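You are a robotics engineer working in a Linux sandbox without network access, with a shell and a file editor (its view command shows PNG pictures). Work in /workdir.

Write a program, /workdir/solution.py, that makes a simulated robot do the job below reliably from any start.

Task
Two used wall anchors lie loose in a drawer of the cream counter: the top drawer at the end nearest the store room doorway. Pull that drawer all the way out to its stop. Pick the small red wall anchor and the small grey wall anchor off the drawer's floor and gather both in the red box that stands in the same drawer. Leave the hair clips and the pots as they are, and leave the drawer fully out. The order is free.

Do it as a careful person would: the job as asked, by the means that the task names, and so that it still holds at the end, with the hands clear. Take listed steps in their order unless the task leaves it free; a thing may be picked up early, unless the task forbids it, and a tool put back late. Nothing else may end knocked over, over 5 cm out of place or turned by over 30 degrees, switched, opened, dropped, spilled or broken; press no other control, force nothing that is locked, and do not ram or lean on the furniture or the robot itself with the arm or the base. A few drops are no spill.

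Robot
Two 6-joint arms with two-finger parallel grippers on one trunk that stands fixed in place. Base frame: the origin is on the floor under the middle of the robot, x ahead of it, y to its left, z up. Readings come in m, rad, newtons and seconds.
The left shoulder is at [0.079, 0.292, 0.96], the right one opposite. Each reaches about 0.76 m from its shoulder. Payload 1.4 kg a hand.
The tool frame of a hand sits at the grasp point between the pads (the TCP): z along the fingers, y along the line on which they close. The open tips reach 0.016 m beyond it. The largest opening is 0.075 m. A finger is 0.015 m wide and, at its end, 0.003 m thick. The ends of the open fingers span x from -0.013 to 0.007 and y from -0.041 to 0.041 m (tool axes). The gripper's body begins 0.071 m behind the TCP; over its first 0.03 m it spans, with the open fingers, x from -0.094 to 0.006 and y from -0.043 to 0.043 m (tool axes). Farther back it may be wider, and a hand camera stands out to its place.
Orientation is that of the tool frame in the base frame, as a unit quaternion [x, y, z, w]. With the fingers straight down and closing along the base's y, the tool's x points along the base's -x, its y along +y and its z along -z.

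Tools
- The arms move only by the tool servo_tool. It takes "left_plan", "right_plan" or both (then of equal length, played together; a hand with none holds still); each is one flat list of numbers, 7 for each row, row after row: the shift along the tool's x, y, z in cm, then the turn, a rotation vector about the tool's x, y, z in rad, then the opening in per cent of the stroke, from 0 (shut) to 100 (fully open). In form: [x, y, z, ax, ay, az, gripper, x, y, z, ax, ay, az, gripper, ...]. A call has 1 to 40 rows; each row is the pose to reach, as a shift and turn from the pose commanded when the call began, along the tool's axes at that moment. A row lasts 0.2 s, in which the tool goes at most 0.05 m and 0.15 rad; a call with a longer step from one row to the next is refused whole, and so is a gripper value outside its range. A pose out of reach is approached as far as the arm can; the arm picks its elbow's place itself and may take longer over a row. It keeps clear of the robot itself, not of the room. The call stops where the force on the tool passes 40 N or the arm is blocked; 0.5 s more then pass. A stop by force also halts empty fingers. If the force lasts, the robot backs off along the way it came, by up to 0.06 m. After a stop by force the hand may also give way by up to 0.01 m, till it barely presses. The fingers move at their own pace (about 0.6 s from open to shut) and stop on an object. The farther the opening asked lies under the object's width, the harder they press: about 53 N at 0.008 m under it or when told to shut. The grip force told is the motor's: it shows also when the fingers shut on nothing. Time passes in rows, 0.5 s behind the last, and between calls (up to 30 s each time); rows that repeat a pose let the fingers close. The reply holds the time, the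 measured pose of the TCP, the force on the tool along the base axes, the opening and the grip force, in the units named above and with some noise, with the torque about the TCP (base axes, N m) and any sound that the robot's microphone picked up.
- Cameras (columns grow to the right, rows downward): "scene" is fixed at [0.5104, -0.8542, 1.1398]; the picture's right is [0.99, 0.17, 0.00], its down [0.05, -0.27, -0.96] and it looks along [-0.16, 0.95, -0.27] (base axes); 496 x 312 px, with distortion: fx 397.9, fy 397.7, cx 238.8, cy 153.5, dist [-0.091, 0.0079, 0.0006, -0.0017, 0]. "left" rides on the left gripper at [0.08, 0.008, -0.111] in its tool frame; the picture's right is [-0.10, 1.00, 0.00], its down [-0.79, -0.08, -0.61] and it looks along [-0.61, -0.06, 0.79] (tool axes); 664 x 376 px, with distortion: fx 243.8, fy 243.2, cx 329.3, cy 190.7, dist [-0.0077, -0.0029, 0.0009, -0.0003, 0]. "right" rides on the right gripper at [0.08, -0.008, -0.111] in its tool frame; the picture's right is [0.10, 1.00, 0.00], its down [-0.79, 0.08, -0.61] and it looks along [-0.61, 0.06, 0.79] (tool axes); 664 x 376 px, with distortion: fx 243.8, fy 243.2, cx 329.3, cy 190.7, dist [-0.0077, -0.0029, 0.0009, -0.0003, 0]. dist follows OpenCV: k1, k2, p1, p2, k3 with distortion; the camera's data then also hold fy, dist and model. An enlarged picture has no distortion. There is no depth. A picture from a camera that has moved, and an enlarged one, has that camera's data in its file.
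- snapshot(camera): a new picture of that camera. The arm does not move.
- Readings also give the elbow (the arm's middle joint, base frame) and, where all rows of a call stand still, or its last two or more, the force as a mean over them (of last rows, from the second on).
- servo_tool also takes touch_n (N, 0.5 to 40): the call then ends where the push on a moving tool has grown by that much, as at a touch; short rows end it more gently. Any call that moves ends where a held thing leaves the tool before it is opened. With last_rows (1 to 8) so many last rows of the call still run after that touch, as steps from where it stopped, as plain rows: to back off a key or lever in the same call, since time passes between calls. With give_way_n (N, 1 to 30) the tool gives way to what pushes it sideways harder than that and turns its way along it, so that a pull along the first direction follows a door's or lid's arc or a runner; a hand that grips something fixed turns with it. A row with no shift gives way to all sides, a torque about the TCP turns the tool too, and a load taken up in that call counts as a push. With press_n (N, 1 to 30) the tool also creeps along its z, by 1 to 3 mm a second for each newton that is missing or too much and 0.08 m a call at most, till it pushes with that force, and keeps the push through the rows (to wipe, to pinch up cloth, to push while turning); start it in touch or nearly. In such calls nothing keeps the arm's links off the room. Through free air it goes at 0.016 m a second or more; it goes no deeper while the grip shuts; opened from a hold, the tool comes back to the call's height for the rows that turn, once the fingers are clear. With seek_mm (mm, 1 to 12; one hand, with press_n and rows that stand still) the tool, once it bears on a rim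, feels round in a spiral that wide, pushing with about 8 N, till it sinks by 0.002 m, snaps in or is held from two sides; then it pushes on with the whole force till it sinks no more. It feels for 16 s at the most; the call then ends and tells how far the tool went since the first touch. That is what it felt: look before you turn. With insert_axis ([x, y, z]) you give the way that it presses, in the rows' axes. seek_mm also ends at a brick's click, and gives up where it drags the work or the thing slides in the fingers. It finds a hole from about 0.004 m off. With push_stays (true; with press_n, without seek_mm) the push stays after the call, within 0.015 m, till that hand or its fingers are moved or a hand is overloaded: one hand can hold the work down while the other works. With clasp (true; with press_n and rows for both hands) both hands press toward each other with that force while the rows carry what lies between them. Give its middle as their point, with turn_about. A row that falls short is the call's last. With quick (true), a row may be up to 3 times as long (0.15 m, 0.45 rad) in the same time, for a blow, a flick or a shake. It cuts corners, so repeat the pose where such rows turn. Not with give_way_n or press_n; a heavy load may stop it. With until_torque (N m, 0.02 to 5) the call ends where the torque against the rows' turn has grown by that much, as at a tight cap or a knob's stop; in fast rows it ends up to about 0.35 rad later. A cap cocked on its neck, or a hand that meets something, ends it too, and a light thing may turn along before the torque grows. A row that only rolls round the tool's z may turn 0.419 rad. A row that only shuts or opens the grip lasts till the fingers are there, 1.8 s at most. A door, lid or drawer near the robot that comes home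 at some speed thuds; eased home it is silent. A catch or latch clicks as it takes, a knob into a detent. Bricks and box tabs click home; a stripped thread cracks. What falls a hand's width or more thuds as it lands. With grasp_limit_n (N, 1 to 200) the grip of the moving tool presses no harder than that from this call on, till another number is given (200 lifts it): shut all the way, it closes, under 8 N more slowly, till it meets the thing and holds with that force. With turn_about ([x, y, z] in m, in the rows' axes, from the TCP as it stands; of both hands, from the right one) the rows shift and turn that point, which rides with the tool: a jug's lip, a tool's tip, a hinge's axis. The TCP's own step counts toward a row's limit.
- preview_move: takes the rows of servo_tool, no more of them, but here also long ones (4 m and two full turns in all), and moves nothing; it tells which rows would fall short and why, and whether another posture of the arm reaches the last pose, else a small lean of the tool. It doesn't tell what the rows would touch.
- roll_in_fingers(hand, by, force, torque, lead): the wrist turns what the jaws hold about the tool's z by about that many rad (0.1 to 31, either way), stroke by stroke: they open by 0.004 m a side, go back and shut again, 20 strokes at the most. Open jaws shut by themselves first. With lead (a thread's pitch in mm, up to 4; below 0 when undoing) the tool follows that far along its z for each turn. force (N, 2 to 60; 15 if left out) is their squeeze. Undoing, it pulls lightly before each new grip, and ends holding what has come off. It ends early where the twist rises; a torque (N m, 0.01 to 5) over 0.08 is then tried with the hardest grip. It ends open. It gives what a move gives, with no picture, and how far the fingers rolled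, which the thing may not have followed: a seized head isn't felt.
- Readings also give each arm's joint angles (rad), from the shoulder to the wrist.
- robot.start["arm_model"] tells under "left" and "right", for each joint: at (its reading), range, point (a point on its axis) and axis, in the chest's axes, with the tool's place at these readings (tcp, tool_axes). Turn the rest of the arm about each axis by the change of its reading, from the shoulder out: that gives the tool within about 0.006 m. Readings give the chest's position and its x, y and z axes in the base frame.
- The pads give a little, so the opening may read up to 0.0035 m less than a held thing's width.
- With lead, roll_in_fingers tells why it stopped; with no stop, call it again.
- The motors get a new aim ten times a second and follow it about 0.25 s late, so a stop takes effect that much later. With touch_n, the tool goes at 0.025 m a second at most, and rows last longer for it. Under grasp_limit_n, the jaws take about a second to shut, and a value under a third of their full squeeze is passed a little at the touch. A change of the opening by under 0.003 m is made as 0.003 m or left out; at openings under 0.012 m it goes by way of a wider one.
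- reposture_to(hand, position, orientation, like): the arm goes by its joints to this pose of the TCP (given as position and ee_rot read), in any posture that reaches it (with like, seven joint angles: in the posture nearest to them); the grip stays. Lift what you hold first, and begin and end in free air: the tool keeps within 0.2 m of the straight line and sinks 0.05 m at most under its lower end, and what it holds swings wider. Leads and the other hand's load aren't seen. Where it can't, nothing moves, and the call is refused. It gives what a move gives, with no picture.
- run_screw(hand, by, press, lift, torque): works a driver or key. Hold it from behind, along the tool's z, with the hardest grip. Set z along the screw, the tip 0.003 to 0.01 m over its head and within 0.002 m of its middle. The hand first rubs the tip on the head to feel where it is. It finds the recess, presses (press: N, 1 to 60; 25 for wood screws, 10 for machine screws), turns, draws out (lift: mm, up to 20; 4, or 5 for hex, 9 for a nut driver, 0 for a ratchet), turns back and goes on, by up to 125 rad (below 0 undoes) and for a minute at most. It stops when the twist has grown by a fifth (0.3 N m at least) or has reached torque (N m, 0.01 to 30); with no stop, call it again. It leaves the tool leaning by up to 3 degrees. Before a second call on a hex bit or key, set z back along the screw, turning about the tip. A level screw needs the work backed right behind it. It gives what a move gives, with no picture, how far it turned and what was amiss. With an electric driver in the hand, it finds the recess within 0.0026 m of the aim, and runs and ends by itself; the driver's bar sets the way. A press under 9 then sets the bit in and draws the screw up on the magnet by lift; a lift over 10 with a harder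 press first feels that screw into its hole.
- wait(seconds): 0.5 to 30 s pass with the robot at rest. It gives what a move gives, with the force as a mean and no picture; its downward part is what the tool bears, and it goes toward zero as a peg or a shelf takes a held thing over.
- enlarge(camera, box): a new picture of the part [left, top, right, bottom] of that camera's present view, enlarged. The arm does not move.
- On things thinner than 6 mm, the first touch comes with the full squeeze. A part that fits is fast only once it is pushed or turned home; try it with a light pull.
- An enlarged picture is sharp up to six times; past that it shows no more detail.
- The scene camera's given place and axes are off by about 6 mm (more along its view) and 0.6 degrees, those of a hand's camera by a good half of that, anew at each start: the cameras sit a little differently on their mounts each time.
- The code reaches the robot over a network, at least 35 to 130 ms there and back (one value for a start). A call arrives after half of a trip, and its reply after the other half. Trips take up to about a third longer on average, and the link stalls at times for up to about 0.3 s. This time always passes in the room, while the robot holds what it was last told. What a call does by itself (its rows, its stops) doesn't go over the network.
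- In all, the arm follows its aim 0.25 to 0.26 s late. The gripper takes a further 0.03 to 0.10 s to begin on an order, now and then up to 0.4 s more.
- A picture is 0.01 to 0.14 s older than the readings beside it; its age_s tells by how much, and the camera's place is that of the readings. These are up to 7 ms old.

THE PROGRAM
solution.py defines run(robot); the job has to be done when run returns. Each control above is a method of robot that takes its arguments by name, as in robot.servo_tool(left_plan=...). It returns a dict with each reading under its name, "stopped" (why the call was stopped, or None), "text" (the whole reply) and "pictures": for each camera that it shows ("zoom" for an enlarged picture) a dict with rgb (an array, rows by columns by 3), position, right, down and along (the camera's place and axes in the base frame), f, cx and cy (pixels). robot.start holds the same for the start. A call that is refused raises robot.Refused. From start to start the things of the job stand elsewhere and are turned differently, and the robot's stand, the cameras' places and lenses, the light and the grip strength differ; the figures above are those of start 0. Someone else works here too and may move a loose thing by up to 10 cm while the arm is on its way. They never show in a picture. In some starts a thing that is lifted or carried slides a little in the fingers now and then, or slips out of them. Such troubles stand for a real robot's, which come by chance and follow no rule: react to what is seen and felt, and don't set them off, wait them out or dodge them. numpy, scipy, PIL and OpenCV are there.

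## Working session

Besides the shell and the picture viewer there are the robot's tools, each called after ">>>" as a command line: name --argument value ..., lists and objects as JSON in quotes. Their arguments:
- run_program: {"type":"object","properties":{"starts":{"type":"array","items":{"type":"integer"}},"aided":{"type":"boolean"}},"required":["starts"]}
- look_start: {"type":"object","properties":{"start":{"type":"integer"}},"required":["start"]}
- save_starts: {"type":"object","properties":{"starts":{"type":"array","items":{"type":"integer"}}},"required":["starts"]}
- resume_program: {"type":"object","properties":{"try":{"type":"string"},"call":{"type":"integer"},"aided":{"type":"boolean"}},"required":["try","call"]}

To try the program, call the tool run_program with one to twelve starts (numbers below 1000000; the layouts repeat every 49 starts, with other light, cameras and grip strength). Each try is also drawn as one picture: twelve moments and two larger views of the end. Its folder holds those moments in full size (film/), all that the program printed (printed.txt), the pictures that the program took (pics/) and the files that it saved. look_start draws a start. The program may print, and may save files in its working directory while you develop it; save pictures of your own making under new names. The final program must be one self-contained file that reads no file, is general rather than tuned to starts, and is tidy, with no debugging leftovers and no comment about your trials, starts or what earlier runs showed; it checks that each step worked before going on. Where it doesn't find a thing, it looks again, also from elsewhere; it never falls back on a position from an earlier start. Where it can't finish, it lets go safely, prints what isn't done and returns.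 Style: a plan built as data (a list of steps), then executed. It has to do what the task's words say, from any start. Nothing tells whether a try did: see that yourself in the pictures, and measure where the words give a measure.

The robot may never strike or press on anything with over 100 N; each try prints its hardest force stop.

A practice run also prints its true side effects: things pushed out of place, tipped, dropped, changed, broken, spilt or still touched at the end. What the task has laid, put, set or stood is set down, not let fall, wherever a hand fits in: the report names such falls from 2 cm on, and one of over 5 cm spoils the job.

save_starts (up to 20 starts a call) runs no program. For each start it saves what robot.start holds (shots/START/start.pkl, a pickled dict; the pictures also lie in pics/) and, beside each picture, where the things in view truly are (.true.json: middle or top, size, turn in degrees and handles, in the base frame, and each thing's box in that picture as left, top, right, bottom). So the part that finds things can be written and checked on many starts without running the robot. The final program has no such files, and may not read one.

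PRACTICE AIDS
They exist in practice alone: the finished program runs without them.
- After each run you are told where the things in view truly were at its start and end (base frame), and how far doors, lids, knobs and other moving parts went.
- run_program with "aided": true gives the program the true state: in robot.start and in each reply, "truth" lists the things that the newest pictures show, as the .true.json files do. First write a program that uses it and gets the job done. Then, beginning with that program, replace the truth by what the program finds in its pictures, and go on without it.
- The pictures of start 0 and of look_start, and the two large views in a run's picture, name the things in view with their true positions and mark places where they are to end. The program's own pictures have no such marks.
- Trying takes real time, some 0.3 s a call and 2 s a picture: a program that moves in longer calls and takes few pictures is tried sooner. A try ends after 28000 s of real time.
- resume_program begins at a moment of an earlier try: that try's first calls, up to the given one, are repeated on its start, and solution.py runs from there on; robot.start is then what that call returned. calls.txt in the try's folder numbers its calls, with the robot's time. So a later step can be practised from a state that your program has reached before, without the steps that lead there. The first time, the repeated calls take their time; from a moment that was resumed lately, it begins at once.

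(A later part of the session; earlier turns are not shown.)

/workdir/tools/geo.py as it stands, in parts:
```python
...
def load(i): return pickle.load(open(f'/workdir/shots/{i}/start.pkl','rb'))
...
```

View /workdir/view/a.png

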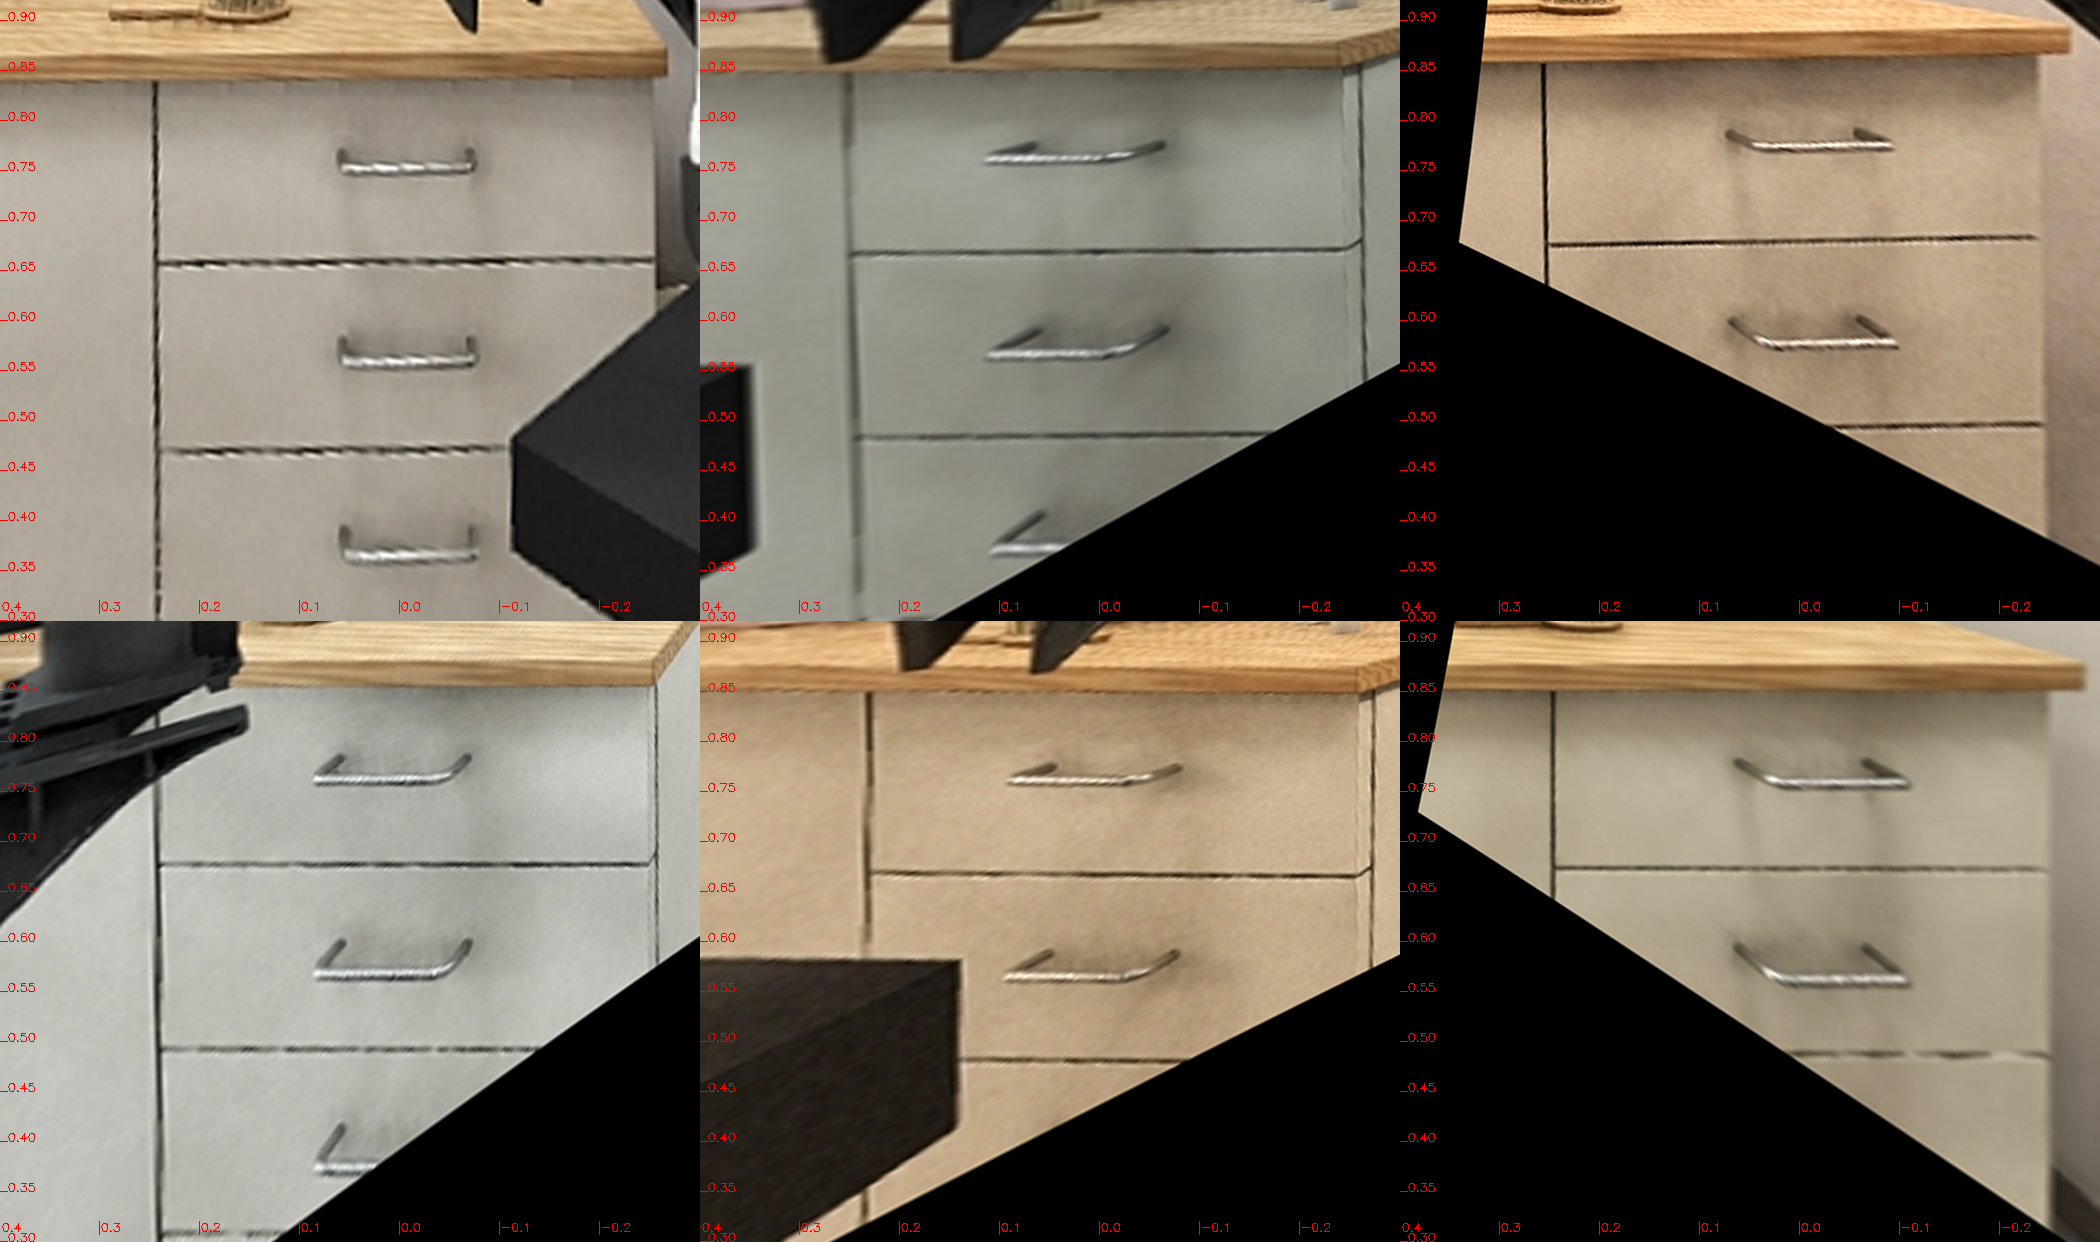

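```bash
cd /workdir; cat > tools/lib0.py <<'E'
import numpy as np, cv2, pickle, time
from scipy.spatial.transform import Rotation as Rot
np.set_printoptions(precision=4,suppress=True,linewidth=200)
LOG=[]
def unit(v):
    v=np.array(v,float);return v/np.linalg.norm(v)
def frame(z,x):
    z=unit(z);x=np.array(x,float);x=unit(x-z*(x@z));return np.array([x,np.cross(z,x),z]).T
class Bot:
    def __init__(s,robot):
        s.r=robot;s.last=robot.start;s.n=0
        s.cmd={h:s.pose(h) for h in('left','right')}
        s.grip={'left':100,'right':100}
        s.keep('start',robot.start)
    def keep(s,tag,rep):
        pickle.dump((tag,rep,{h:s.cmd[h] for h in s.cmd}),open(f'rep{s.n:03d}.pkl','wb'));s.n+=1
    def pose(s,h): return np.array(s.last[h+'_position']),Rot.from_quat(s.last[h+'_ee_rot']).as_matrix()
    def rows(s,h,way,step=0.03,turn=0.12,grip=None,hold=0):
        p0,R0=s.cmd[h];p,R=p0,R0;out=[]
        g=s.grip[h] if grip is None else grip
        for q,Q in way:
            Q=R if Q is None else Q;q=np.array(q,float)
            w=Rot.from_matrix(R.T@Q).as_rotvec()
            n=max(1,int(np.ceil(max(np.linalg.norm(q-p)/step,np.linalg.norm(w)/turn))))
            for k in range(1,n+1):
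                out.append([*(R0.T@(p+(q-p)*k/n-p0)*100),*Rot.from_matrix(R0.T@R@Rot.from_rotvec(w*k/n).as_matrix()).as_rotvec(),g])
            p,R=q,Q
        out+=[out[-1]]*hold
        return out,(p,R),g
    def go(s,h,way,step=0.03,turn=0.12,grip=None,hold=0,tag='',**kw):
        rows,end,g=s.rows(h,way,step,turn,grip,hold)
        t=time.time()
        s.last=s.r.servo_tool(**{h+'_plan':[float(v) for r in rows for v in r]},**kw)
        s.cmd[h]=end;s.grip[h]=g
        p,R=s.pose(h)
        print(s.n,tag,h,'t',s.last['clock'],'cmd',end[0],'err mm',(p-end[0])*1000,'deg',np.degrees(Rot.from_matrix(R@end[1].T).as_rotvec()).round(1),'F',s.last[h+'_ft_force'],'w',s.last[h+'_grip_width'],s.last[h+'_grasp_force'],'q',s.last[h+'_joint angles'],s.last['stopped'],list(s.last.get('pictures',{})),'%.1fs'%(time.time()-t))
        if s.last['stopped']: s.cmd[h]=(p,R)
        s.keep(tag,s.last)
        return s.last
    def snap(s,c,tag=''):
        r=s.r.snapshot(camera=c);s.keep('snap '+tag,r);return r
E
cat tools/lib0.py > solution.py; cat >> solution.py <<'E'
def run(robot):
    b=Bot(robot)
    T=[t for t in robot.start['truth'] if 'top drawer' in t['name']][0]
    print(robot.start['truth'])
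    H=np.array(T['handles'][0]);a=-unit(T['axis']);up=np.array([0,0,1.]);l=np.cross(up,a)
    down=frame([0,0,-1],[-1,0,0])
    r=b.go('right',[([0.30,-0.33,1.02],down)],tag='park')
    print(r['text'])
    G=lambda t:frame(a*np.sin(t)-up*np.cos(t),l)
    t=np.radians(40)
    z=G(t)[:,2]
    b.go('left',[(H-0.2*z,G(t))],tag='pre20')
    b.snap('scene')
    b.go('left',[(H-0.12*z,G(t))],tag='pre12',grip=60)
    b.go('left',[(H-0.06*z,G(t))],tag='pre6')
    b.snap('scene')
    r=b.go('left',[(H,G(t))],tag='at',step=0.01,touch_n=15)
    print(r['text'])
    b.snap('scene')
    r=b.go('left',[(H,G(t))],tag='shut',grip=0,hold=3)
    b.snap('scene')
    r=b.go('left',[(H-0.1*a,G(t))],tag='pull',step=0.015)
    print(r['text'])
    r=b.go('left',[(H-0.2*a,G(np.radians(15)))],tag='pull',step=0.015)
    r=b.go('left',[(H-0.3*a,G(np.radians(15)))],tag='pull',step=0.015)
    b.snap('scene')
    r=b.go('left',[(H-0.34*a,G(np.radians(15)))],tag='pull',step=0.015)
    print(r['text'])
    b.go('left',[b.cmd['left']],grip=50,hold=2,tag='open')
    b.go('left',[(b.cmd['left'][0]+0.16*up,None)],tag='up')
    b.snap('scene')
    b.go('left',[(H-0.17*a+0.22*up,frame([-0.4,0,-1],[-1,0,0]))],tag='look',grip=100)
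    b.snap('left')
    b.snap('scene')
E
```

```text
(no output)
```

>>> run_program --starts '[0]' --aided true

```text
start 0: the program ran to its end; ended at 26 s after 21 calls; force stops 0; side effects: countera was not taken as far as it goes; picture: runs/005_start0/film.png
truly, at the start (base frame, m): grooming counter far right top drawer middle [0.809, 0.05, 0.729], slid to 0.0 (shut 0.0, open 0.39); hair brush middle [0.71, 0.262, 0.895], turned -88.0 degrees
truly, at the end (base frame, m): grooming counter far right top drawer middle [0.496, 0.05, 0.729], slid to 0.3133 (shut 0.0, open 0.39); wall anchor middle [0.521, 0.056, 0.7], turned 162.0 degrees; spent battery box middle [0.445, -0.036, 0.719], turned 126.0 degrees; wall anchor middle [0.57, 0.002, 0.7], turned 148.0 degrees; hair clip middle [0.447, 0.138, 0.699], turned -87.0 degrees; hair clip middle [0.478, 0.137, 0.699], turned -95.0 degrees; hair clip middle [0.507, 0.137, 0.699], turned -92.0 degrees; hair clip middle [0.448, 0.213, 0.699], turned -90.0 degrees; hair clip middle [0.479, 0.215, 0.699], turned -91.0 degrees; hair clip middle [0.538, 0.138, 0.699], turned -92.0 degrees; hair clip middle [0.508, 0.215, 0.699], turned -91.0 degrees; hair clip middle [0.568, 0.138, 0.699], turned -91.0 degrees; hair clip middle [0.538, 0.214, 0.699], turned -90.0 degrees; hair clip middle [0.596, 0.137, 0.699], turned -85.0 degrees; hair clip middle [0.567, 0.214, 0.699], turned -91.0 degrees; hair clip middle [0.628, 0.138, 0.699], turned -90.0 degrees
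truly, parts that move: grooming counter far right top drawer slides from 0 (shut) to 390 (open) mm: 0 at the start, 0 to 313.3 on the way, 313.3 at the end; grooming counter far right second drawer slides from 0 (shut) to 390 (open) mm: 0 at the start, 0 to 0 on the way, 0 at the end
oint angles: [0.721, 0.862, 0.0, 1.698, -0.033, 2.004, -0.969]
left_elbow: [0.2261, 0.1551, 1.1321]
right_position: [0.3, -0.3297, 1.0183]
right_ee_rot: [0.002, 1.0, 0.001, -0.004]
right_ft_force: [1.4, 1.0, 1.4]
right_wrist_torque: [-0.01, 0.01, -0.02]
right_grip_width: 0.0751
right_grasp_force: 0.1
right_joint angles: [-0.105, 0.065, 0.0, 1.607, 1.477, 1.569, -0.103]
right_elbow: [0.097, -0.3041, 1.2229]
left joints allow a turn about the tool's z of: [1.047, -3.142]
chest position: [0.0001, 0.0001, 0.9601]
chest axes: [[1.0, 0.0, -0.0001], [0.0, 1.0, 0.0], [0.0001, 0.0, 1.0]]
12 pull left t 17.4 cmd [0.395 0.05  0.771] err mm [24.2 -5.7  6.1] deg [-1.9 -5.2  1.1] F [3.3, 2.3, -0.4] w 0.0104 52.9 q [0.773, 0.744, 0.0, 1.696, 0.426, 1.796, -0.805] None [] 6.3s
13 pull left t 19.4 cmd [0.295 0.05  0.771] err mm [21.8 -6.4  6.7] deg [-1.5 -4.4  1.3] F [4.4, -1.1, 2.0] w 0.0104 53.0 q [0.974, 0.567, 0.0, 2.005, 0.358, 1.838, -0.599] None [] 6.3s
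15 pull left t 20.7 cmd [0.255 0.05  0.771] err mm [20.1 -6.2  7.2] deg [-1.3 -4.2  1.3] F [4.4, -1.8, 0.6] w 0.0104 53.0 q [1.073, 0.513, 0.0, 2.098, 0.353, 1.857, -0.496] None [] 3.8s
clock: 20.7
left_position: [0.2751, 0.0438, 0.7782]
left_ee_rot: [0.688, 0.706, 0.111, 0.125]
left_ft_force: [4.4, -1.8, 0.6]
left_wrist_torque: [-0.24, -0.06, 0.1]
left_grip_width: 0.0104
left_grasp_force: 53.0
left_joint angles: [1.073, 0.513, 0.0, 2.098, 0.353, 1.857, -0.496]
left_elbow: [0.1311, 0.1681, 1.1901]
right_position: [0.3, -0.3297, 1.0183]
right_ee_rot: [0.002, 1.0, 0.001, -0.004]
right_ft_force: [1.5, -0.3, 0.4]
right_wrist_torque: [-0.03, 0.01, -0.02]
right_grip_width: 0.0751
right_grasp_force: 0.0
right_joint angles: [-0.105, 0.065, 0.0, 1.607, 1.477, 1.569, -0.103]
right_elbow: [0.097, -0.3041, 1.2229]
left joints allow a turn about the tool's z of: [0.349, -0.698]
chest position: [0.0001, 0.0001, 0.9601]
chest axes: [[1.0, 0.0, 0.0], [0.0, 1.0, 0.0], [0.0, 0.0, 1.0]]
16 open left t 22.1 cmd [0.255 0.05  0.771] err mm [ 8.8 -2.9  2.8] deg [-0.7 -1.8  0.3] F [1.6, -1.0, -0.2] w 0.0374 1.0 q [1.084, 0.513, 0.0, 2.11, 0.37, 1.824, -0.497] None [] 3.7s
17 up left t 23.9 cmd [0.255 0.05  0.931] err mm [ 1.7  2.7 -4.5] deg [ 1.   0.1 -0.3] F [-0.5, 1.3, -2.7] w 0.0374 0.1 q [1.089, 0.222, 0.0, 1.82, 0.991, 1.808, -0.501] None [] 3.7s
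19 look left t 26.0 cmd [0.425 0.05  0.991] err mm [-95.3   1.5 -32.8] deg [ -3.2 -16.5 -51.2] F [-6.8, 6.5, -2.6] w 0.0751 0.0 q [0.792, 0.663, 0.0, 1.052, 1.524, 1.653, -0.089] None [] 3.3s
```

```bash
cd /workdir; ls runs/005_start0 runs/005_start0/*/; cat runs/005_start0/calls.txt | cut -c1-200; grep -E '^[0-9]+ ' runs/005_start0/printed.txt; head -50 runs/005_start0/printed.txt | cut -c1-600
```

```text
runs/005_start0:
calls.txt
film
film.png
pics
printed.txt
rep000.pkl
rep001.pkl
rep002.pkl
rep003.pkl
rep004.pkl
rep005.pkl
rep006.pkl
rep007.pkl
rep008.pkl
rep009.pkl
rep010.pkl
rep011.pkl
rep012.pkl
rep013.pkl
rep014.pkl
rep015.pkl
rep016.pkl
rep017.pkl
rep018.pkl
rep019.pkl
rep020.pkl
rep021.pkl
solution.py

runs/005_start0/film/:
00_0s.png
01_6s.png
02_6s.png
03_8s.png
04_11s.png
05_13s.png
06_13s.png
07_19s.png
08_19s.png
09_24s.png
10_26s.png
11_26s.png

runs/005_start0/pics/:
000_left.json
000_left.png
000_right.json
000_right.png
000_scene.json
000_scene.png
004_scene.json
004_scene.png
007_scene.json
007_scene.png
009_scene.json
009_scene.png
011_scene.json
011_scene.png
016_scene.json
016_scene.png
020_scene.json
020_scene.png
022_left.json
022_left.png
023_scene.json
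023_scene.png
1 2.0 s servo_tool
2 5.7 s servo_tool
3 5.8 s snapshot
4 7.0 s servo_tool
5 8.2 s servo_tool
6 8.3 s snapshot
7 11.3 s servo_tool
8 11.4 s snapshot
9 13.2 s servo_tool
10 13.3 s snapshot
11 15.3 s servo_tool
12 17.4 s servo_tool
13 19.4 s servo_tool
14 19.4 s snapshot
15 20.7 s servo_tool
16 22.1 s servo_tool
17 23.9 s servo_tool
18 24.0 s snapshot
19 26.0 s servo_tool
20 26.1 s snapshot
21 26.2 s snapshot
1 park right t 2.0 cmd [ 0.3  -0.33  1.02] err mm [ 0.1  0.5 -1.8] deg [ 0.1  0.5 -0.1] F [2.2, 0.4, 0.6] w 0.0751 0.0 q [-0.105, 0.066, 0.0, 1.607, 1.477, 1.569, -0.103] None [] 3.5s
2 pre20 left t 5.7 cmd [0.4664 0.05   0.9242] err mm [ 0.6575  2.2    -5.4089] deg [-0.1  0.7  0.5] F [-3.0, 2.7, -1.4] w 0.0751 0.0 q [0.77, 0.492, 0.0, 1.648, 0.476, 2.032, -0.918] None [] 6.1s
4 pre12 left t 7.0 cmd [0.5179 0.05   0.8629] err mm [-3.3655  1.5     1.9747] deg [0.1 0.1 0.3] F [-4.8, 4.4, 0.6] w 0.0451 0.0 q [0.7, 0.689, 0.0, 1.567, 0.319, 2.0, -0.991] None [] 2.0s
5 pre6 left t 8.2 cmd [0.5564 0.05   0.817 ] err mm [-2.8327 -0.5     3.2373] deg [-0.   0.1  0.3] F [-7.2, 4.8, 1.8] w 0.0451 0.1 q [0.651, 0.88, 0.0, 1.422, 0.255, 1.974, -1.037] None [] 2.0s
7 at left t 11.3 cmd [0.595 0.05  0.771] err mm [-1.  -1.6  5.3] deg [-0.3 -0.2  0.2] F [0.4, -0.9, 0.2] w 0.0451 0.1 q [0.606, 1.089, 0.0, 1.208, 0.236, 1.948, -1.077] None [] 4.8s
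9 shut left t 13.2 cmd [0.595 0.05  0.771] err mm [-1.8 -3.   3.6] deg [-1.2 -0.   1. ] F [-5.9, 2.9, 0.9] w 0.0104 52.9 q [0.606, 1.093, 0.0, 1.204, 0.237, 1.943, -1.058] None [] 4.7s
11 pull left t 15.3 cmd [0.495 0.05  0.771] err mm [13.1 -6.5  3.4] deg [-2.5 -2.1  0.4] F [7.4, -4.0, -0.1] w 0.0104 53.1 q [0.721, 0.862, 0.0, 1.698, -0.033, 2.004, -0.969] None [] 6.3s
12 pull left t 17.4 cmd [0.395 0.05  0.771] err mm [24.2 -5.7  6.1] deg [-1.9 -5.2  1.1] F [3.3, 2.3, -0.4] w 0.0104 52.9 q [0.773, 0.744, 0.0, 1.696, 0.426, 1.796, -0.805] None [] 6.3s
13 pull left t 19.4 cmd [0.295 0.05  0.771] err mm [21.8 -6.4  6.7] deg [-1.5 -4.4  1.3] F [4.4, -1.1, 2.0] w 0.0104 53.0 q [0.974, 0.567, 0.0, 2.005, 0.358, 1.838, -0.599] None [] 6.3s
15 pull left t 20.7 cmd [0.255 0.05  0.771] err mm [20.1 -6.2  7.2] deg [-1.3 -4.2  1.3] F [4.4, -1.8, 0.6] w 0.0104 53.0 q [1.073, 0.513, 0.0, 2.098, 0.353, 1.857, -0.496] None [] 3.8s
16 open left t 22.1 cmd [0.255 0.05  0.771] err mm [ 8.8 -2.9  2.8] deg [-0.7 -1.8  0.3] F [1.6, -1.0, -0.2] w 0.0374 1.0 q [1.084, 0.513, 0.0, 2.11, 0.37, 1.824, -0.497] None [] 3.7s
17 up left t 23.9 cmd [0.255 0.05  0.931] err mm [ 1.7  2.7 -4.5] deg [ 1.   0.1 -0.3] F [-0.5, 1.3, -2.7] w 0.0374 0.1 q [1.089, 0.222, 0.0, 1.82, 0.991, 1.808, -0.501] None [] 3.7s
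19 look left t 26.0 cmd [0.425 0.05  0.991] err mm [-95.3   1.5 -32.8] deg [ -3.2 -16.5 -51.2] F [-6.8, 6.5, -2.6] w 0.0751 0.0 q [0.792, 0.663, 0.0, 1.052, 1.524, 1.653, -0.089] None [] 3.3s
[{'name': 'grooming counter far right top drawer', 'centre': [0.809, 0.05, 0.729], 'handles': [[0.595, 0.05, 0.771]], 'moves': 'slides', 'axis': [-1.0, 0.0, 0.0], 'now': 0.0, 'shut_open': [0.0, 0.39]}, {'name': 'hair brush', 'centre': [0.71, 0.262, 0.895], 'size': [0.195, 0.062, 0.03], 'yaw': -88.0, 'tilt': 0, 'foot_top_z': [0.88, 0.91]}]
1 park right t 2.0 cmd [ 0.3  -0.33  1.02] err mm [ 0.1  0.5 -1.8] deg [ 0.1  0.5 -0.1] F [2.2, 0.4, 0.6] w 0.0751 0.0 q [-0.105, 0.066, 0.0, 1.607, 1.477, 1.569, -0.103] None [] 3.5s
clock: 2.0
left_position: [0.3615, 0.1608, 0.9379]
left_ee_rot: [0.001, 1.0, 0.002, 0.003]
left_ft_force: [0.5, 0.9, -0.3]
left_wrist_torque: [0.0, 0.01, 0.02]
left_grip_width: 0.0751
left_grasp_force: 0.1
left_joint angles: [0.386, 0.391, 0.0, 1.522, 1.223, 1.576, 0.384]
left_elbow: [0.172, 0.2549, 1.204]
right_position: [0.3001, -0.3295, 1.0182]
right_ee_rot: [0.001, 1.0, 0.001, -0.004]
right_ft_force: [2.2, 0.4, 0.6]
right_wrist_torque: [-0.03, 0.02, -0.06]
right_grip_width: 0.0751
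right_grasp_force: 0.0
right_joint angles: [-0.105, 0.066, 0.0, 1.607, 1.477, 1.569, -0.103]
right_elbow: [0.097, -0.3041, 1.2229]
right joints allow a turn about the tool's z of: [2.269, -2.094]
chest position: [0.0001, 0.0001, 0.9601]
chest axes: [[1.0, 0.0, 0.0], [0.0, 1.0, 0.0], [0.0, 0.0, 1.0]]
2 pre20 left t 5.7 cmd [0.4664 0.05   0.9242] err mm [ 0.6575  2.2    -5.4089] deg [-0.1  0.7  0.5] F [-3.0, 2.7, -1.4] w 0.0751 0.0 q [0.77, 0.492, 0.0, 1.648, 0.476, 2.032, -0.918] None [] 6.1s
4 pre12 left t 7.0 cmd [0.5179 0.05   0.8629] err mm [-3.3655  1.5     1.9747] deg [0.1 0.1 0.3] F [-4.8, 4.4, 0.6] w 0.0451 0.0 q [0.7, 0.689, 0.0, 1.567, 0.319, 2.0, -0.991] None [] 2.0s
5 pre6 left t 8.2 cmd [0.5564 0.05   0.817 ] err mm [-2.8327 -0.5     3.2373] deg [-0.   0.1  0.3] F [-7.2, 4.8, 1.8] w 0.0451 0.1 q [0.651, 0.88, 0.0, 1.422, 0.255, 1.974, -1.037] None [] 2.0s
7 at left t 11.3 cmd [0.595 0.05  0.771] err mm [-1.  -1.6  5.3] deg [-0.3 -0.2  0.2] F [0.4, -0.9, 0.2] w 0.0451 0.1 q [0.606, 1.089, 0.0, 1.208, 0.236, 1.948, -1.077] None [] 4.8s
clock: 11.3
left_position: [0.594, 0.0484, 0.7763]
left_ee_rot: [0.662, 0.666, 0.242, 0.244]
left_ft_force: [0.4, -0.9, 0.2]
left_wrist_torque: [0.04, 0.02, 0.09]
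left_grip_width: 0.0451
left_grasp_force: 0.1
left_joint angles: [0.606, 1.089, 0.0, 1.208, 0.236, 1.948, -1.077]
left_elbow: [0.269, 0.1552, 1.0819]
right_position: [0.3, -0.3297, 1.0182]
right_ee_rot: [0.002, 1.0, 0.001, -0.004]
right_ft_force: [1.6, 1.1, 0.5]
right_wrist_torque: [-0.04, -0.02, 0.0]
right_grip_width: 0.0751
right_grasp_force: 0.1
right_joint angles: [-0.105, 0.065, 0.0, 1.607, 1.477, 1.569, -0.101]
right_elbow: [0.097, -0.3041, 1.2229]
left joints allow a turn about the tool's z of: [0.873, -3.142]
chest position: [0.0001, 0.0001, 0.9601]
chest axes: [[1.0, 0.0, 0.0], [0.0, 1.0, 0.0], [0.0, 0.0, 1.0]]
9 shut left t 13.2 cmd [0.595 0.05  0.771] err mm [-1.8 -3.   3.6] deg [-1.2 -0.   1. ] F [-5.9, 2.9, 0.9] w 0.0104 52.9 q [0.606, 1.093, 0.0, 1.204, 0.237, 1.943, -1.058] None [] 4.7s
11 pull left t 15.3 cmd [0.495 0.05  0.771] err mm [13.1 -6.5  3.4] deg [-2.5 -2.1  0.4] F [7.4, -4.0, -0.1] w 0.0104 53.1 q [0.721, 0.862, 0.0, 1.698, -0.033, 2.004, -0.969] None [] 6.3s
clock: 15.3
left_position: [0.5081, 0.0435, 0.7744]
```

View /workdir/runs/005_start0/film.png

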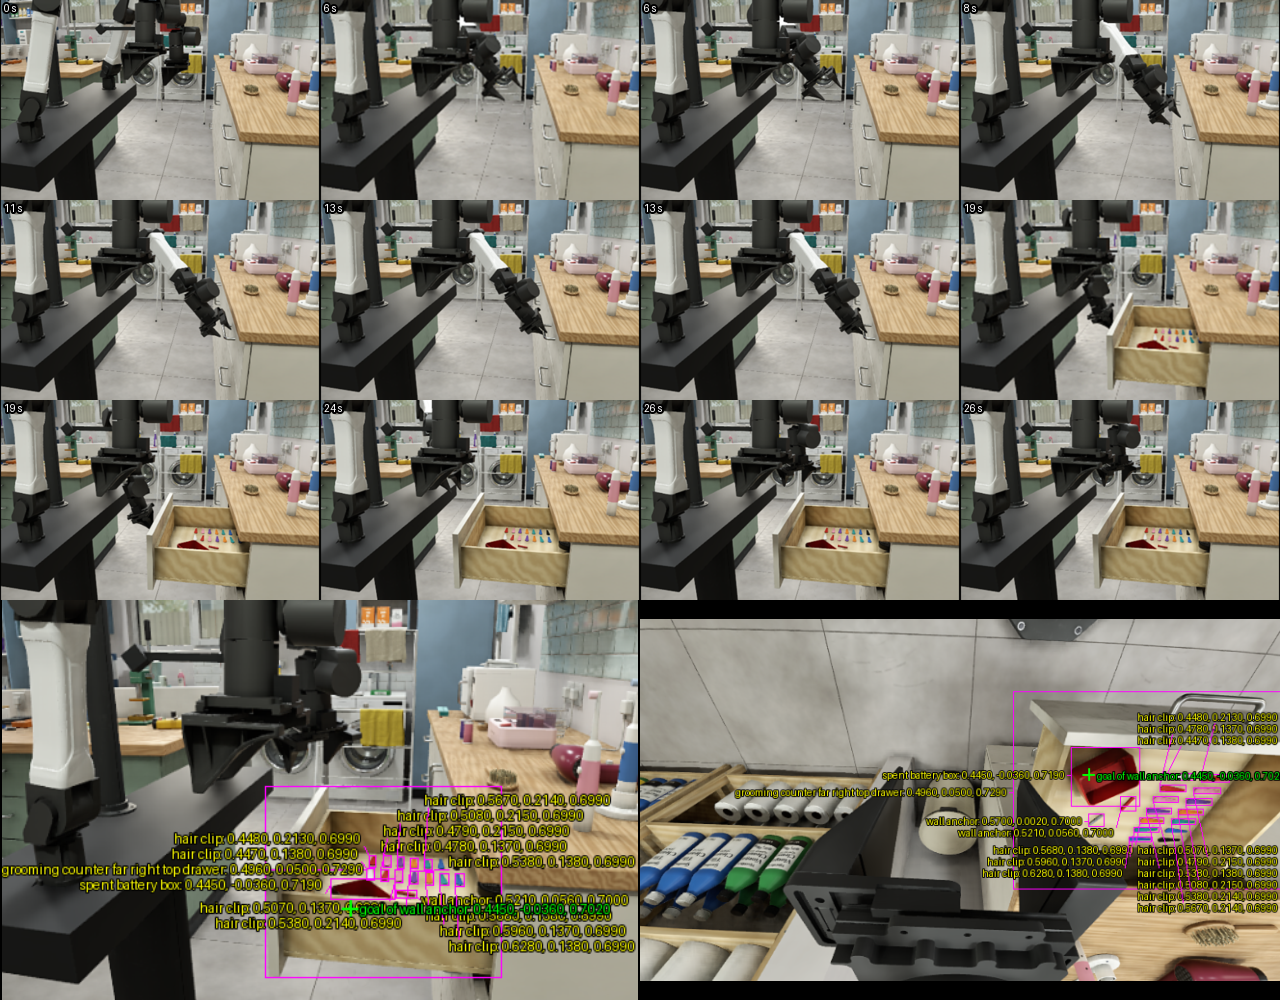

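```bash
cd /workdir; python3 - <<'E'
import pickle,cv2
t,r,c=pickle.load(open('runs/005_start0/rep020.pkl','rb'))
print(r.keys())
for x in r['truth']: print(x)
print(r['text'])
t,r2,c=pickle.load(open('runs/005_start0/rep019.pkl','rb'))
print(r2['text'][:1500]); print([k for k in r2])
cv2.imwrite('view/a.png',cv2.resize(r['pictures']['left']['rgb'][:,:,::-1],None,fx=2.5,fy=2.5,interpolation=cv2.INTER_CUBIC))
E
```

```text
dict_keys(['stopped', 'text', 'taken', 'truth', 'pictures'])
{'name': 'grooming counter far right top drawer', 'centre': [0.496, 0.05, 0.729], 'handles': [[0.282, 0.05, 0.771]], 'moves': 'slides', 'axis': [-1.0, 0.0, 0.0], 'now': 0.3133, 'shut_open': [0.0, 0.39]}
{'name': 'wall anchor', 'centre': [0.521, 0.056, 0.7], 'size': [0.038, 0.008, 0.009], 'yaw': 162.0, 'tilt': 30, 'foot_top_z': [0.695, 0.706]}
{'name': 'spent battery box', 'centre': [0.445, -0.036, 0.719], 'size': [0.1, 0.08, 0.045], 'yaw': 126.0, 'tilt': 0, 'foot_top_z': [0.696, 0.741]}
{'name': 'hair clip', 'centre': [0.447, 0.138, 0.699], 'size': [0.057, 0.012, 0.005], 'yaw': -87.0, 'tilt': 0, 'foot_top_z': [0.696, 0.701]}
{'name': 'hair clip', 'centre': [0.478, 0.137, 0.699], 'size': [0.057, 0.012, 0.005], 'yaw': -95.0, 'tilt': 0, 'foot_top_z': [0.696, 0.701]}
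{'name': 'hair clip', 'centre': [0.507, 0.137, 0.699], 'size': [0.057, 0.012, 0.005], 'yaw': -92.0, 'tilt': 0, 'foot_top_z': [0.696, 0.701]}
{'name': 'hair clip', 'centre': [0.448, 0.213, 0.699], 'size': [0.057, 0.012, 0.005], 'yaw': -90.0, 'tilt': 0, 'foot_top_z': [0.696, 0.701]}
{'name': 'hair clip', 'centre': [0.479, 0.215, 0.699], 'size': [0.057, 0.012, 0.005], 'yaw': -91.0, 'tilt': 0, 'foot_top_z': [0.696, 0.701]}
{'name': 'hair clip', 'centre': [0.538, 0.138, 0.699], 'size': [0.057, 0.012, 0.005], 'yaw': -92.0, 'tilt': 0, 'foot_top_z': [0.696, 0.701]}
{'name': 'hair clip', 'centre': [0.508, 0.215, 0.699], 'size': [0.057, 0.012, 0.005], 'yaw': -91.0, 'tilt': 0, 'foot_top_z': [0.696, 0.701]}
{'name': 'hair clip', 'centre': [0.568, 0.138, 0.699], 'size': [0.057, 0.012, 0.005], 'yaw': -91.0, 'tilt': 0, 'foot_top_z': [0.696, 0.701]}
{'name': 'hair clip', 'centre': [0.538, 0.214, 0.699], 'size': [0.057, 0.012, 0.005], 'yaw': -90.0, 'tilt': 0, 'foot_top_z': [0.696, 0.701]}
{'name': 'hair clip', 'centre': [0.596, 0.137, 0.699], 'size': [0.057, 0.012, 0.005], 'yaw': -85.0, 'tilt': 0, 'foot_top_z': [0.696, 0.701]}
{'name': 'hair clip', 'centre': [0.567, 0.214, 0.699], 'size': [0.057, 0.012, 0.005], 'yaw': -91.0, 'tilt': 0, 'foot_top_z': [0.696, 0.701]}
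{'name': 'hair clip', 'centre': [0.628, 0.138, 0.699], 'size': [0.057, 0.012, 0.005], 'yaw': -90.0, 'tilt': 0, 'foot_top_z': [0.696, 0.701]}
{'name': 'hair clip', 'centre': [0.597, 0.215, 0.699], 'size': [0.057, 0.012, 0.005], 'yaw': -92.0, 'tilt': 0, 'foot_top_z': [0.696, 0.701]}
taken
clock: 26.0
left_position: [0.3297, 0.0515, 0.9582]
left_ee_rot: [0.428, 0.902, 0.055, -0.032]
left_ft_force: [-6.8, 6.5, -2.6]
left_wrist_torque: [0.04, -0.06, -0.06]
left_grip_width: 0.0751
left_grasp_force: 0.0
left_joint angles: [0.792, 0.663, 0.0, 1.052, 1.524, 1.653, -0.089]
left_elbow: [0.188, 0.17, 1.1681]
left hand out of reach, approached as far as the arm can: row 7 (row 7: joint 4 at its end (1 is at the shoulder); short by 0.011 m and 0.087 rad)
right_position: [0.2999, -0.3298, 1.0183]
right_ee_rot: [0.002, 1.0, 0.001, -0.004]
right_ft_force: [0.3, 0.5, -0.6]
right_wrist_torque: [-0.02, 0.02, -0.04]
right_grip_width: 0.0751
right_grasp_force: 0.1
right_joint angles: [-0.105, 0.065, 0.0, 1.607, 1.477, 1.569, -0.103]
right_elbow: [0.097, -0.3041, 1.2229]
left joints allow a turn about the tool's z of: [1.92, -2.094]
chest position: [0.0001, 0.0001, 0.9601]
chest axes: [[1.0, 0.0, 0.0], [0.0, 1.0, 0.0], [0.0, 0.0, 1.0]]
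['stopped', 'text', 'clock', 'left_position', 'left_ee_rot', 'left_ft_force', 'left_wrist_torque', 'left_grip_width', 'left_grasp_force', 'left_joint angles', 'left_elbow', 'left hand out of reach, approached as far as the arm can', 'right_position', 'right_ee_rot', 'right_ft_force', 'right_wrist_torque', 'right_grip_width', 'right_grasp_force', 'right_joint angles', 'right_elbow', "left joints allow a turn about the tool's z of", 'chest position', 'chest axes', 'truth', 'pictures']
```

View /workdir/view/a.png

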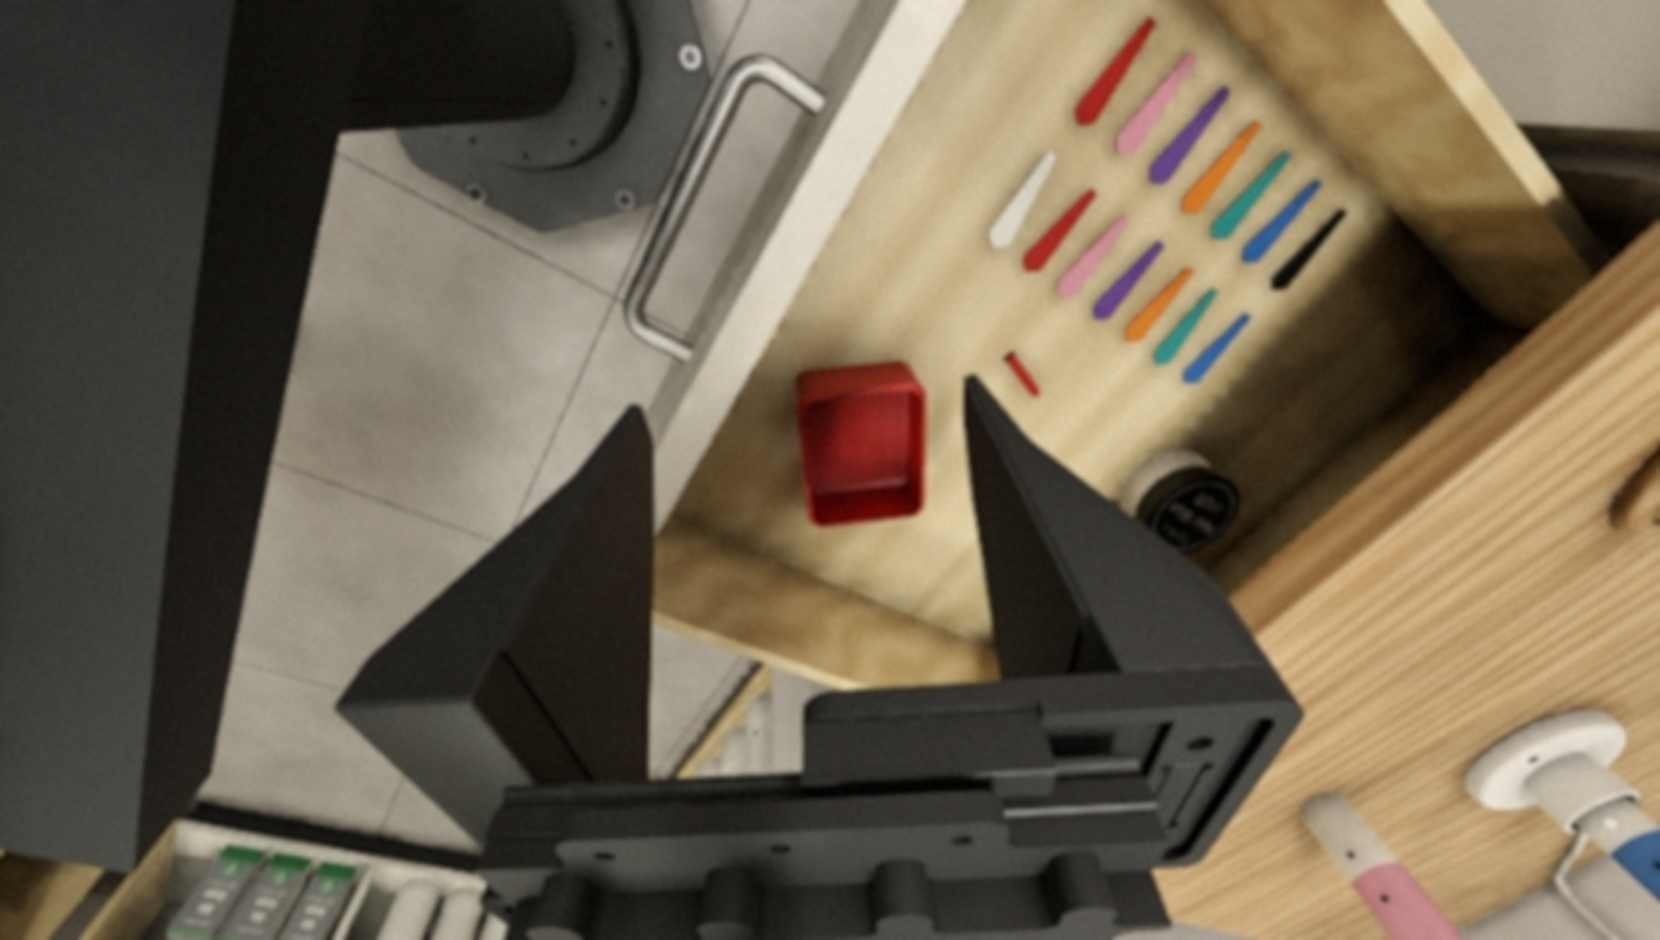

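```bash
cd /workdir; cat >> tools/lib0.py <<'E'
LO=np.array([-2.58,-1.535,0.035,-1.535,0.035,-2.059]);HI=np.array([3.0,2.059,3.054,1.535,3.106,2.059])
def ik(h,p,R):
    s=1 if h=='left' else -1
    x,y,z=R.T
    W=np.array(p)-0.1666*z-0.0435*x-np.array([0.06,0.3*s,0.96])
    phi=np.arctan2(W[1],W[0]);r=np.array([np.cos(phi),np.sin(phi),0]);n=np.array([-r[1],r[0],0])
    pitch=np.arctan2(z@r,z[2])%(2*np.pi)
    q5=np.arccos(-s*(z@n)*-1) if False else np.arccos(-s*(z@n))
    u=r*np.sin(pitch)+np.array([0,0,np.cos(pitch)])
    P=W-0.0739*u
    a,b=P@r-0.02,P[2];d=np.hypot(a,b);L1,L2=0.264,0.2522
    c=(d*d-L1*L1-L2*L2)/(2*L1*L2)
    if abs(c)>1: return None
    e=np.arccos(c)
    q2=np.arctan2(a,b)-np.arctan2(L2*np.sin(e),L1+L2*np.cos(e))
    q3=e+0.2403
    x0=np.cross(n,u)
    q6=-s*np.arctan2(np.cross(x0,x)@z,x0@x)*-1
    return np.array([-s*phi,q2,q3,pitch-q2-q3,q5,q6])
E
python3 - <<'E'
import sys;sys.path.insert(0,'tools')
from lib0 import *
for n in [1,2,7,12,15,19]:
    t,r,c=pickle.load(open(f'runs/005_start0/rep{n:03d}.pkl','rb'))
    for h in ['left','right']:
        print(h,ik(h,r[h+'_position'],Rot.from_quat(r[h+'_ee_rot']).as_matrix()),r[h+'_joint angles'])
E
```

```text
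left [ 0.3864  0.3892  1.5235  1.2248  1.5768 -0.3844] [0.386, 0.391, 0.0, 1.522, 1.223, 1.576, 0.384]
right [-0.1046  0.0657  1.6065  1.4775  1.5696  0.1026] [-0.105, 0.066, 0.0, 1.607, 1.477, 1.569, -0.103]
left [0.7685 0.4895 1.6498 0.4739 2.0295 0.9195] [0.77, 0.492, 0.0, 1.648, 0.476, 2.032, -0.918]
right [-0.105   0.0657  1.6065  1.4775  1.5696  0.103 ] [-0.105, 0.066, 0.0, 1.607, 1.477, 1.569, -0.101]
left [0.6049 1.0874 1.2119 0.2345 1.946  1.0788] [0.606, 1.089, 0.0, 1.208, 0.236, 1.948, -1.077]
right [-0.1057  0.0654  1.6068  1.4775  1.5696  0.1017] [-0.105, 0.065, 0.0, 1.607, 1.477, 1.569, -0.101]
left [0.7726 0.7417 1.6998 0.4237 1.7948 0.8065] [0.773, 0.744, 0.0, 1.696, 0.426, 1.796, -0.805]
right [-0.1057  0.0655  1.6064  1.4779  1.5696  0.1017] [-0.105, 0.065, 0.0, 1.607, 1.477, 1.569, -0.103]
left [1.0738 0.5116 2.0998 0.3516 1.8569 0.497 ] [1.073, 0.513, 0.0, 2.098, 0.353, 1.857, -0.496]
right [-0.1057  0.0655  1.6064  1.4779  1.5696  0.1017] [-0.105, 0.065, 0.0, 1.607, 1.477, 1.569, -0.103]
left [0.7921 0.6597 1.0567 1.5232 1.6522 0.09  ] [0.792, 0.663, 0.0, 1.052, 1.524, 1.653, -0.089]
right [-0.1061  0.0651  1.6067  1.4779  1.5696  0.1021] [-0.105, 0.065, 0.0, 1.607, 1.477, 1.569, -0.103]
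```

```bash
cd /workdir; sed -i 's/x0@x)\*-1/x0@x)/; s/q5=np.arccos(-s\*(z@n)\*-1) if False else /q5=/' tools/lib0.py
python3 - <<'E'
import sys;sys.path.insert(0,'tools')
from lib0 import *
up=np.array([0,0,1.])
def mg(h,p,R):
    q=ik(h,p,R)
    return -9 if q is None else min(np.minimum(q-LO,HI-q).min(),q[2]-0.24-0.15)
for H,yaw in [((0.545,0),0),((0.545,0.1),0),((0.645,0),0),((0.645,0.1),0),((0.527,0.173),45),((0.527,0.11),-45)]:
    H=np.array([*H,0.771]);a=np.array([np.cos(np.radians(yaw)),np.sin(np.radians(yaw)),0]);l=np.cross(up,a)
    print(H,yaw)
    for h in ['left','right']:
        for sg in [1,-1]:
            G=lambda t:frame(a*np.sin(np.radians(t))-up*np.cos(np.radians(t)),l*sg)
            print('  ',h,sg,'pre',round(mg(h,H-0.12*G(45)[:,2],G(45)),2),[round(float(mg(h,H-d*a,G(t))),2) for d,t in [(0,45),(0,60),(0.1,45),(0.2,45),(0.2,20),(0.27,20),(0.39,15)]],
              'hook',[round(float(mg(h,H+(0.06-d)*a+up*z,frame(-up,-a))),2) for d,z in [(0.2,0.13),(0.2,0.04),(0.39,0.04),(0.37,0.13)]])
E
```

```text
[0.545 0.    0.771] 0
   left 1 pre 0.96 [0.96, 0.87, 0.94, 0.85, 1.06, 1.09, 1.02] hook [0.05, 0.4, 0.79, 0.45]
   left -1 pre -0.08 [0.03, 0.13, -0.11, -0.34, -0.32, -0.5, -0.88] hook [0.05, 0.4, 0.79, 0.45]
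   right 1 pre -0.08 [0.03, 0.13, -0.11, -0.34, -0.32, -0.5, -0.88] hook [0.05, 0.4, 0.79, 0.45]
   right -1 pre 0.96 [0.96, 0.87, 0.94, 0.85, 1.06, 1.09, 1.02] hook [0.05, 0.4, 0.79, 0.45]
[0.545 0.1   0.771] 0
   left 1 pre 0.99 [0.93, 0.83, 0.9, 0.63, 0.9, 0.72, 0.59] hook [0.3, 0.6, 0.81, 0.53]
   left -1 pre 0.11 [0.2, 0.26, 0.1, -0.1, -0.08, -0.26, -0.75] hook [0.3, 0.6, 0.81, 0.53]
   right 1 pre -0.24 [-0.11, 0.01, -0.27, -0.5, -0.48, -0.64, -0.93] hook [-9.0, -9.0, 0.57, 0.24]
   right -1 pre 0.63 [-0.12, 0.51, 0.76, 0.81, 0.72, 0.78, 0.74] hook [-9.0, -9.0, 0.57, 0.24]
[0.645 0.    0.771] 0
   left 1 pre 0.83 [0.05, 0.57, 0.96, 0.94, 0.93, 1.04, 1.03] hook [-9.0, -9.0, 0.64, 0.3]
   left -1 pre 0.05 [0.12, 0.21, 0.03, -0.11, -0.15, -0.26, -0.53] hook [-9.0, -9.0, 0.64, 0.3]
   right 1 pre 0.05 [0.12, 0.21, 0.03, -0.11, -0.15, -0.26, -0.53] hook [-9.0, -9.0, 0.64, 0.3]
   right -1 pre 0.83 [0.05, 0.57, 0.96, 0.94, 0.93, 1.04, 1.03] hook [-9.0, -9.0, 0.64, 0.3]
[0.645 0.1   0.771] 0
   left 1 pre 0.91 [0.81, 0.76, 0.93, 0.9, 1.1, 1.0, 0.73] hook [-9.0, -0.1, 0.79, 0.44]
   left -1 pre 0.21 [0.26, 0.31, 0.2, 0.1, 0.07, -0.03, -0.29] hook [-9.0, -0.1, 0.79, 0.44]
   right 1 pre -0.09 [-9.0, 0.1, -0.11, -0.27, -0.31, -0.43, -0.67] hook [-9.0, -9.0, 0.36, -9.0]
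   right -1 pre -9 [-9.0, -9.0, -0.12, 0.76, -9.0, 0.59, 0.73] hook [-9.0, -9.0, 0.36, -9.0]
[0.527 0.173 0.771] 45
   left 1 pre 0.62 [0.78, 0.52, 0.75, 0.51, 0.64, 0.54, 0.33] hook [0.28, 0.58, 0.38, 0.34]
   left -1 pre -0.94 [-0.65, -0.61, -1.0, -0.8, -1.04, -0.84, -0.6] hook [0.28, 0.58, 0.38, 0.34]
   right 1 pre 0.55 [0.54, 0.53, 0.55, 0.57, 0.58, 0.6, 0.47] hook [-9.0, -9.0, 0.75, 0.4]
   right -1 pre 0.56 [0.55, 0.53, 0.56, 0.59, 0.6, 0.62, 0.48] hook [-9.0, -9.0, 0.75, 0.4]
[0.527 0.11  0.771] -45
   left 1 pre 0.1 [0.19, 0.25, 0.08, -0.15, -0.12, -0.32, -0.87] hook [0.35, 0.66, 0.73, 0.53]
   left -1 pre 0.91 [0.94, 0.81, 0.82, 0.58, 0.83, 0.67, 0.57] hook [0.35, 0.66, 0.73, 0.53]
   right 1 pre -9 [-9.0, -9.0, -9.0, -9.0, -9.0, -9.0, -9.0] hook [-9.0, -9.0, -9.0, -9.0]
   right -1 pre -9 [-9.0, -9.0, -9.0, -9.0, -9.0, -9.0, -9.0] hook [-9.0, -9.0, -9.0, -9.0]
```

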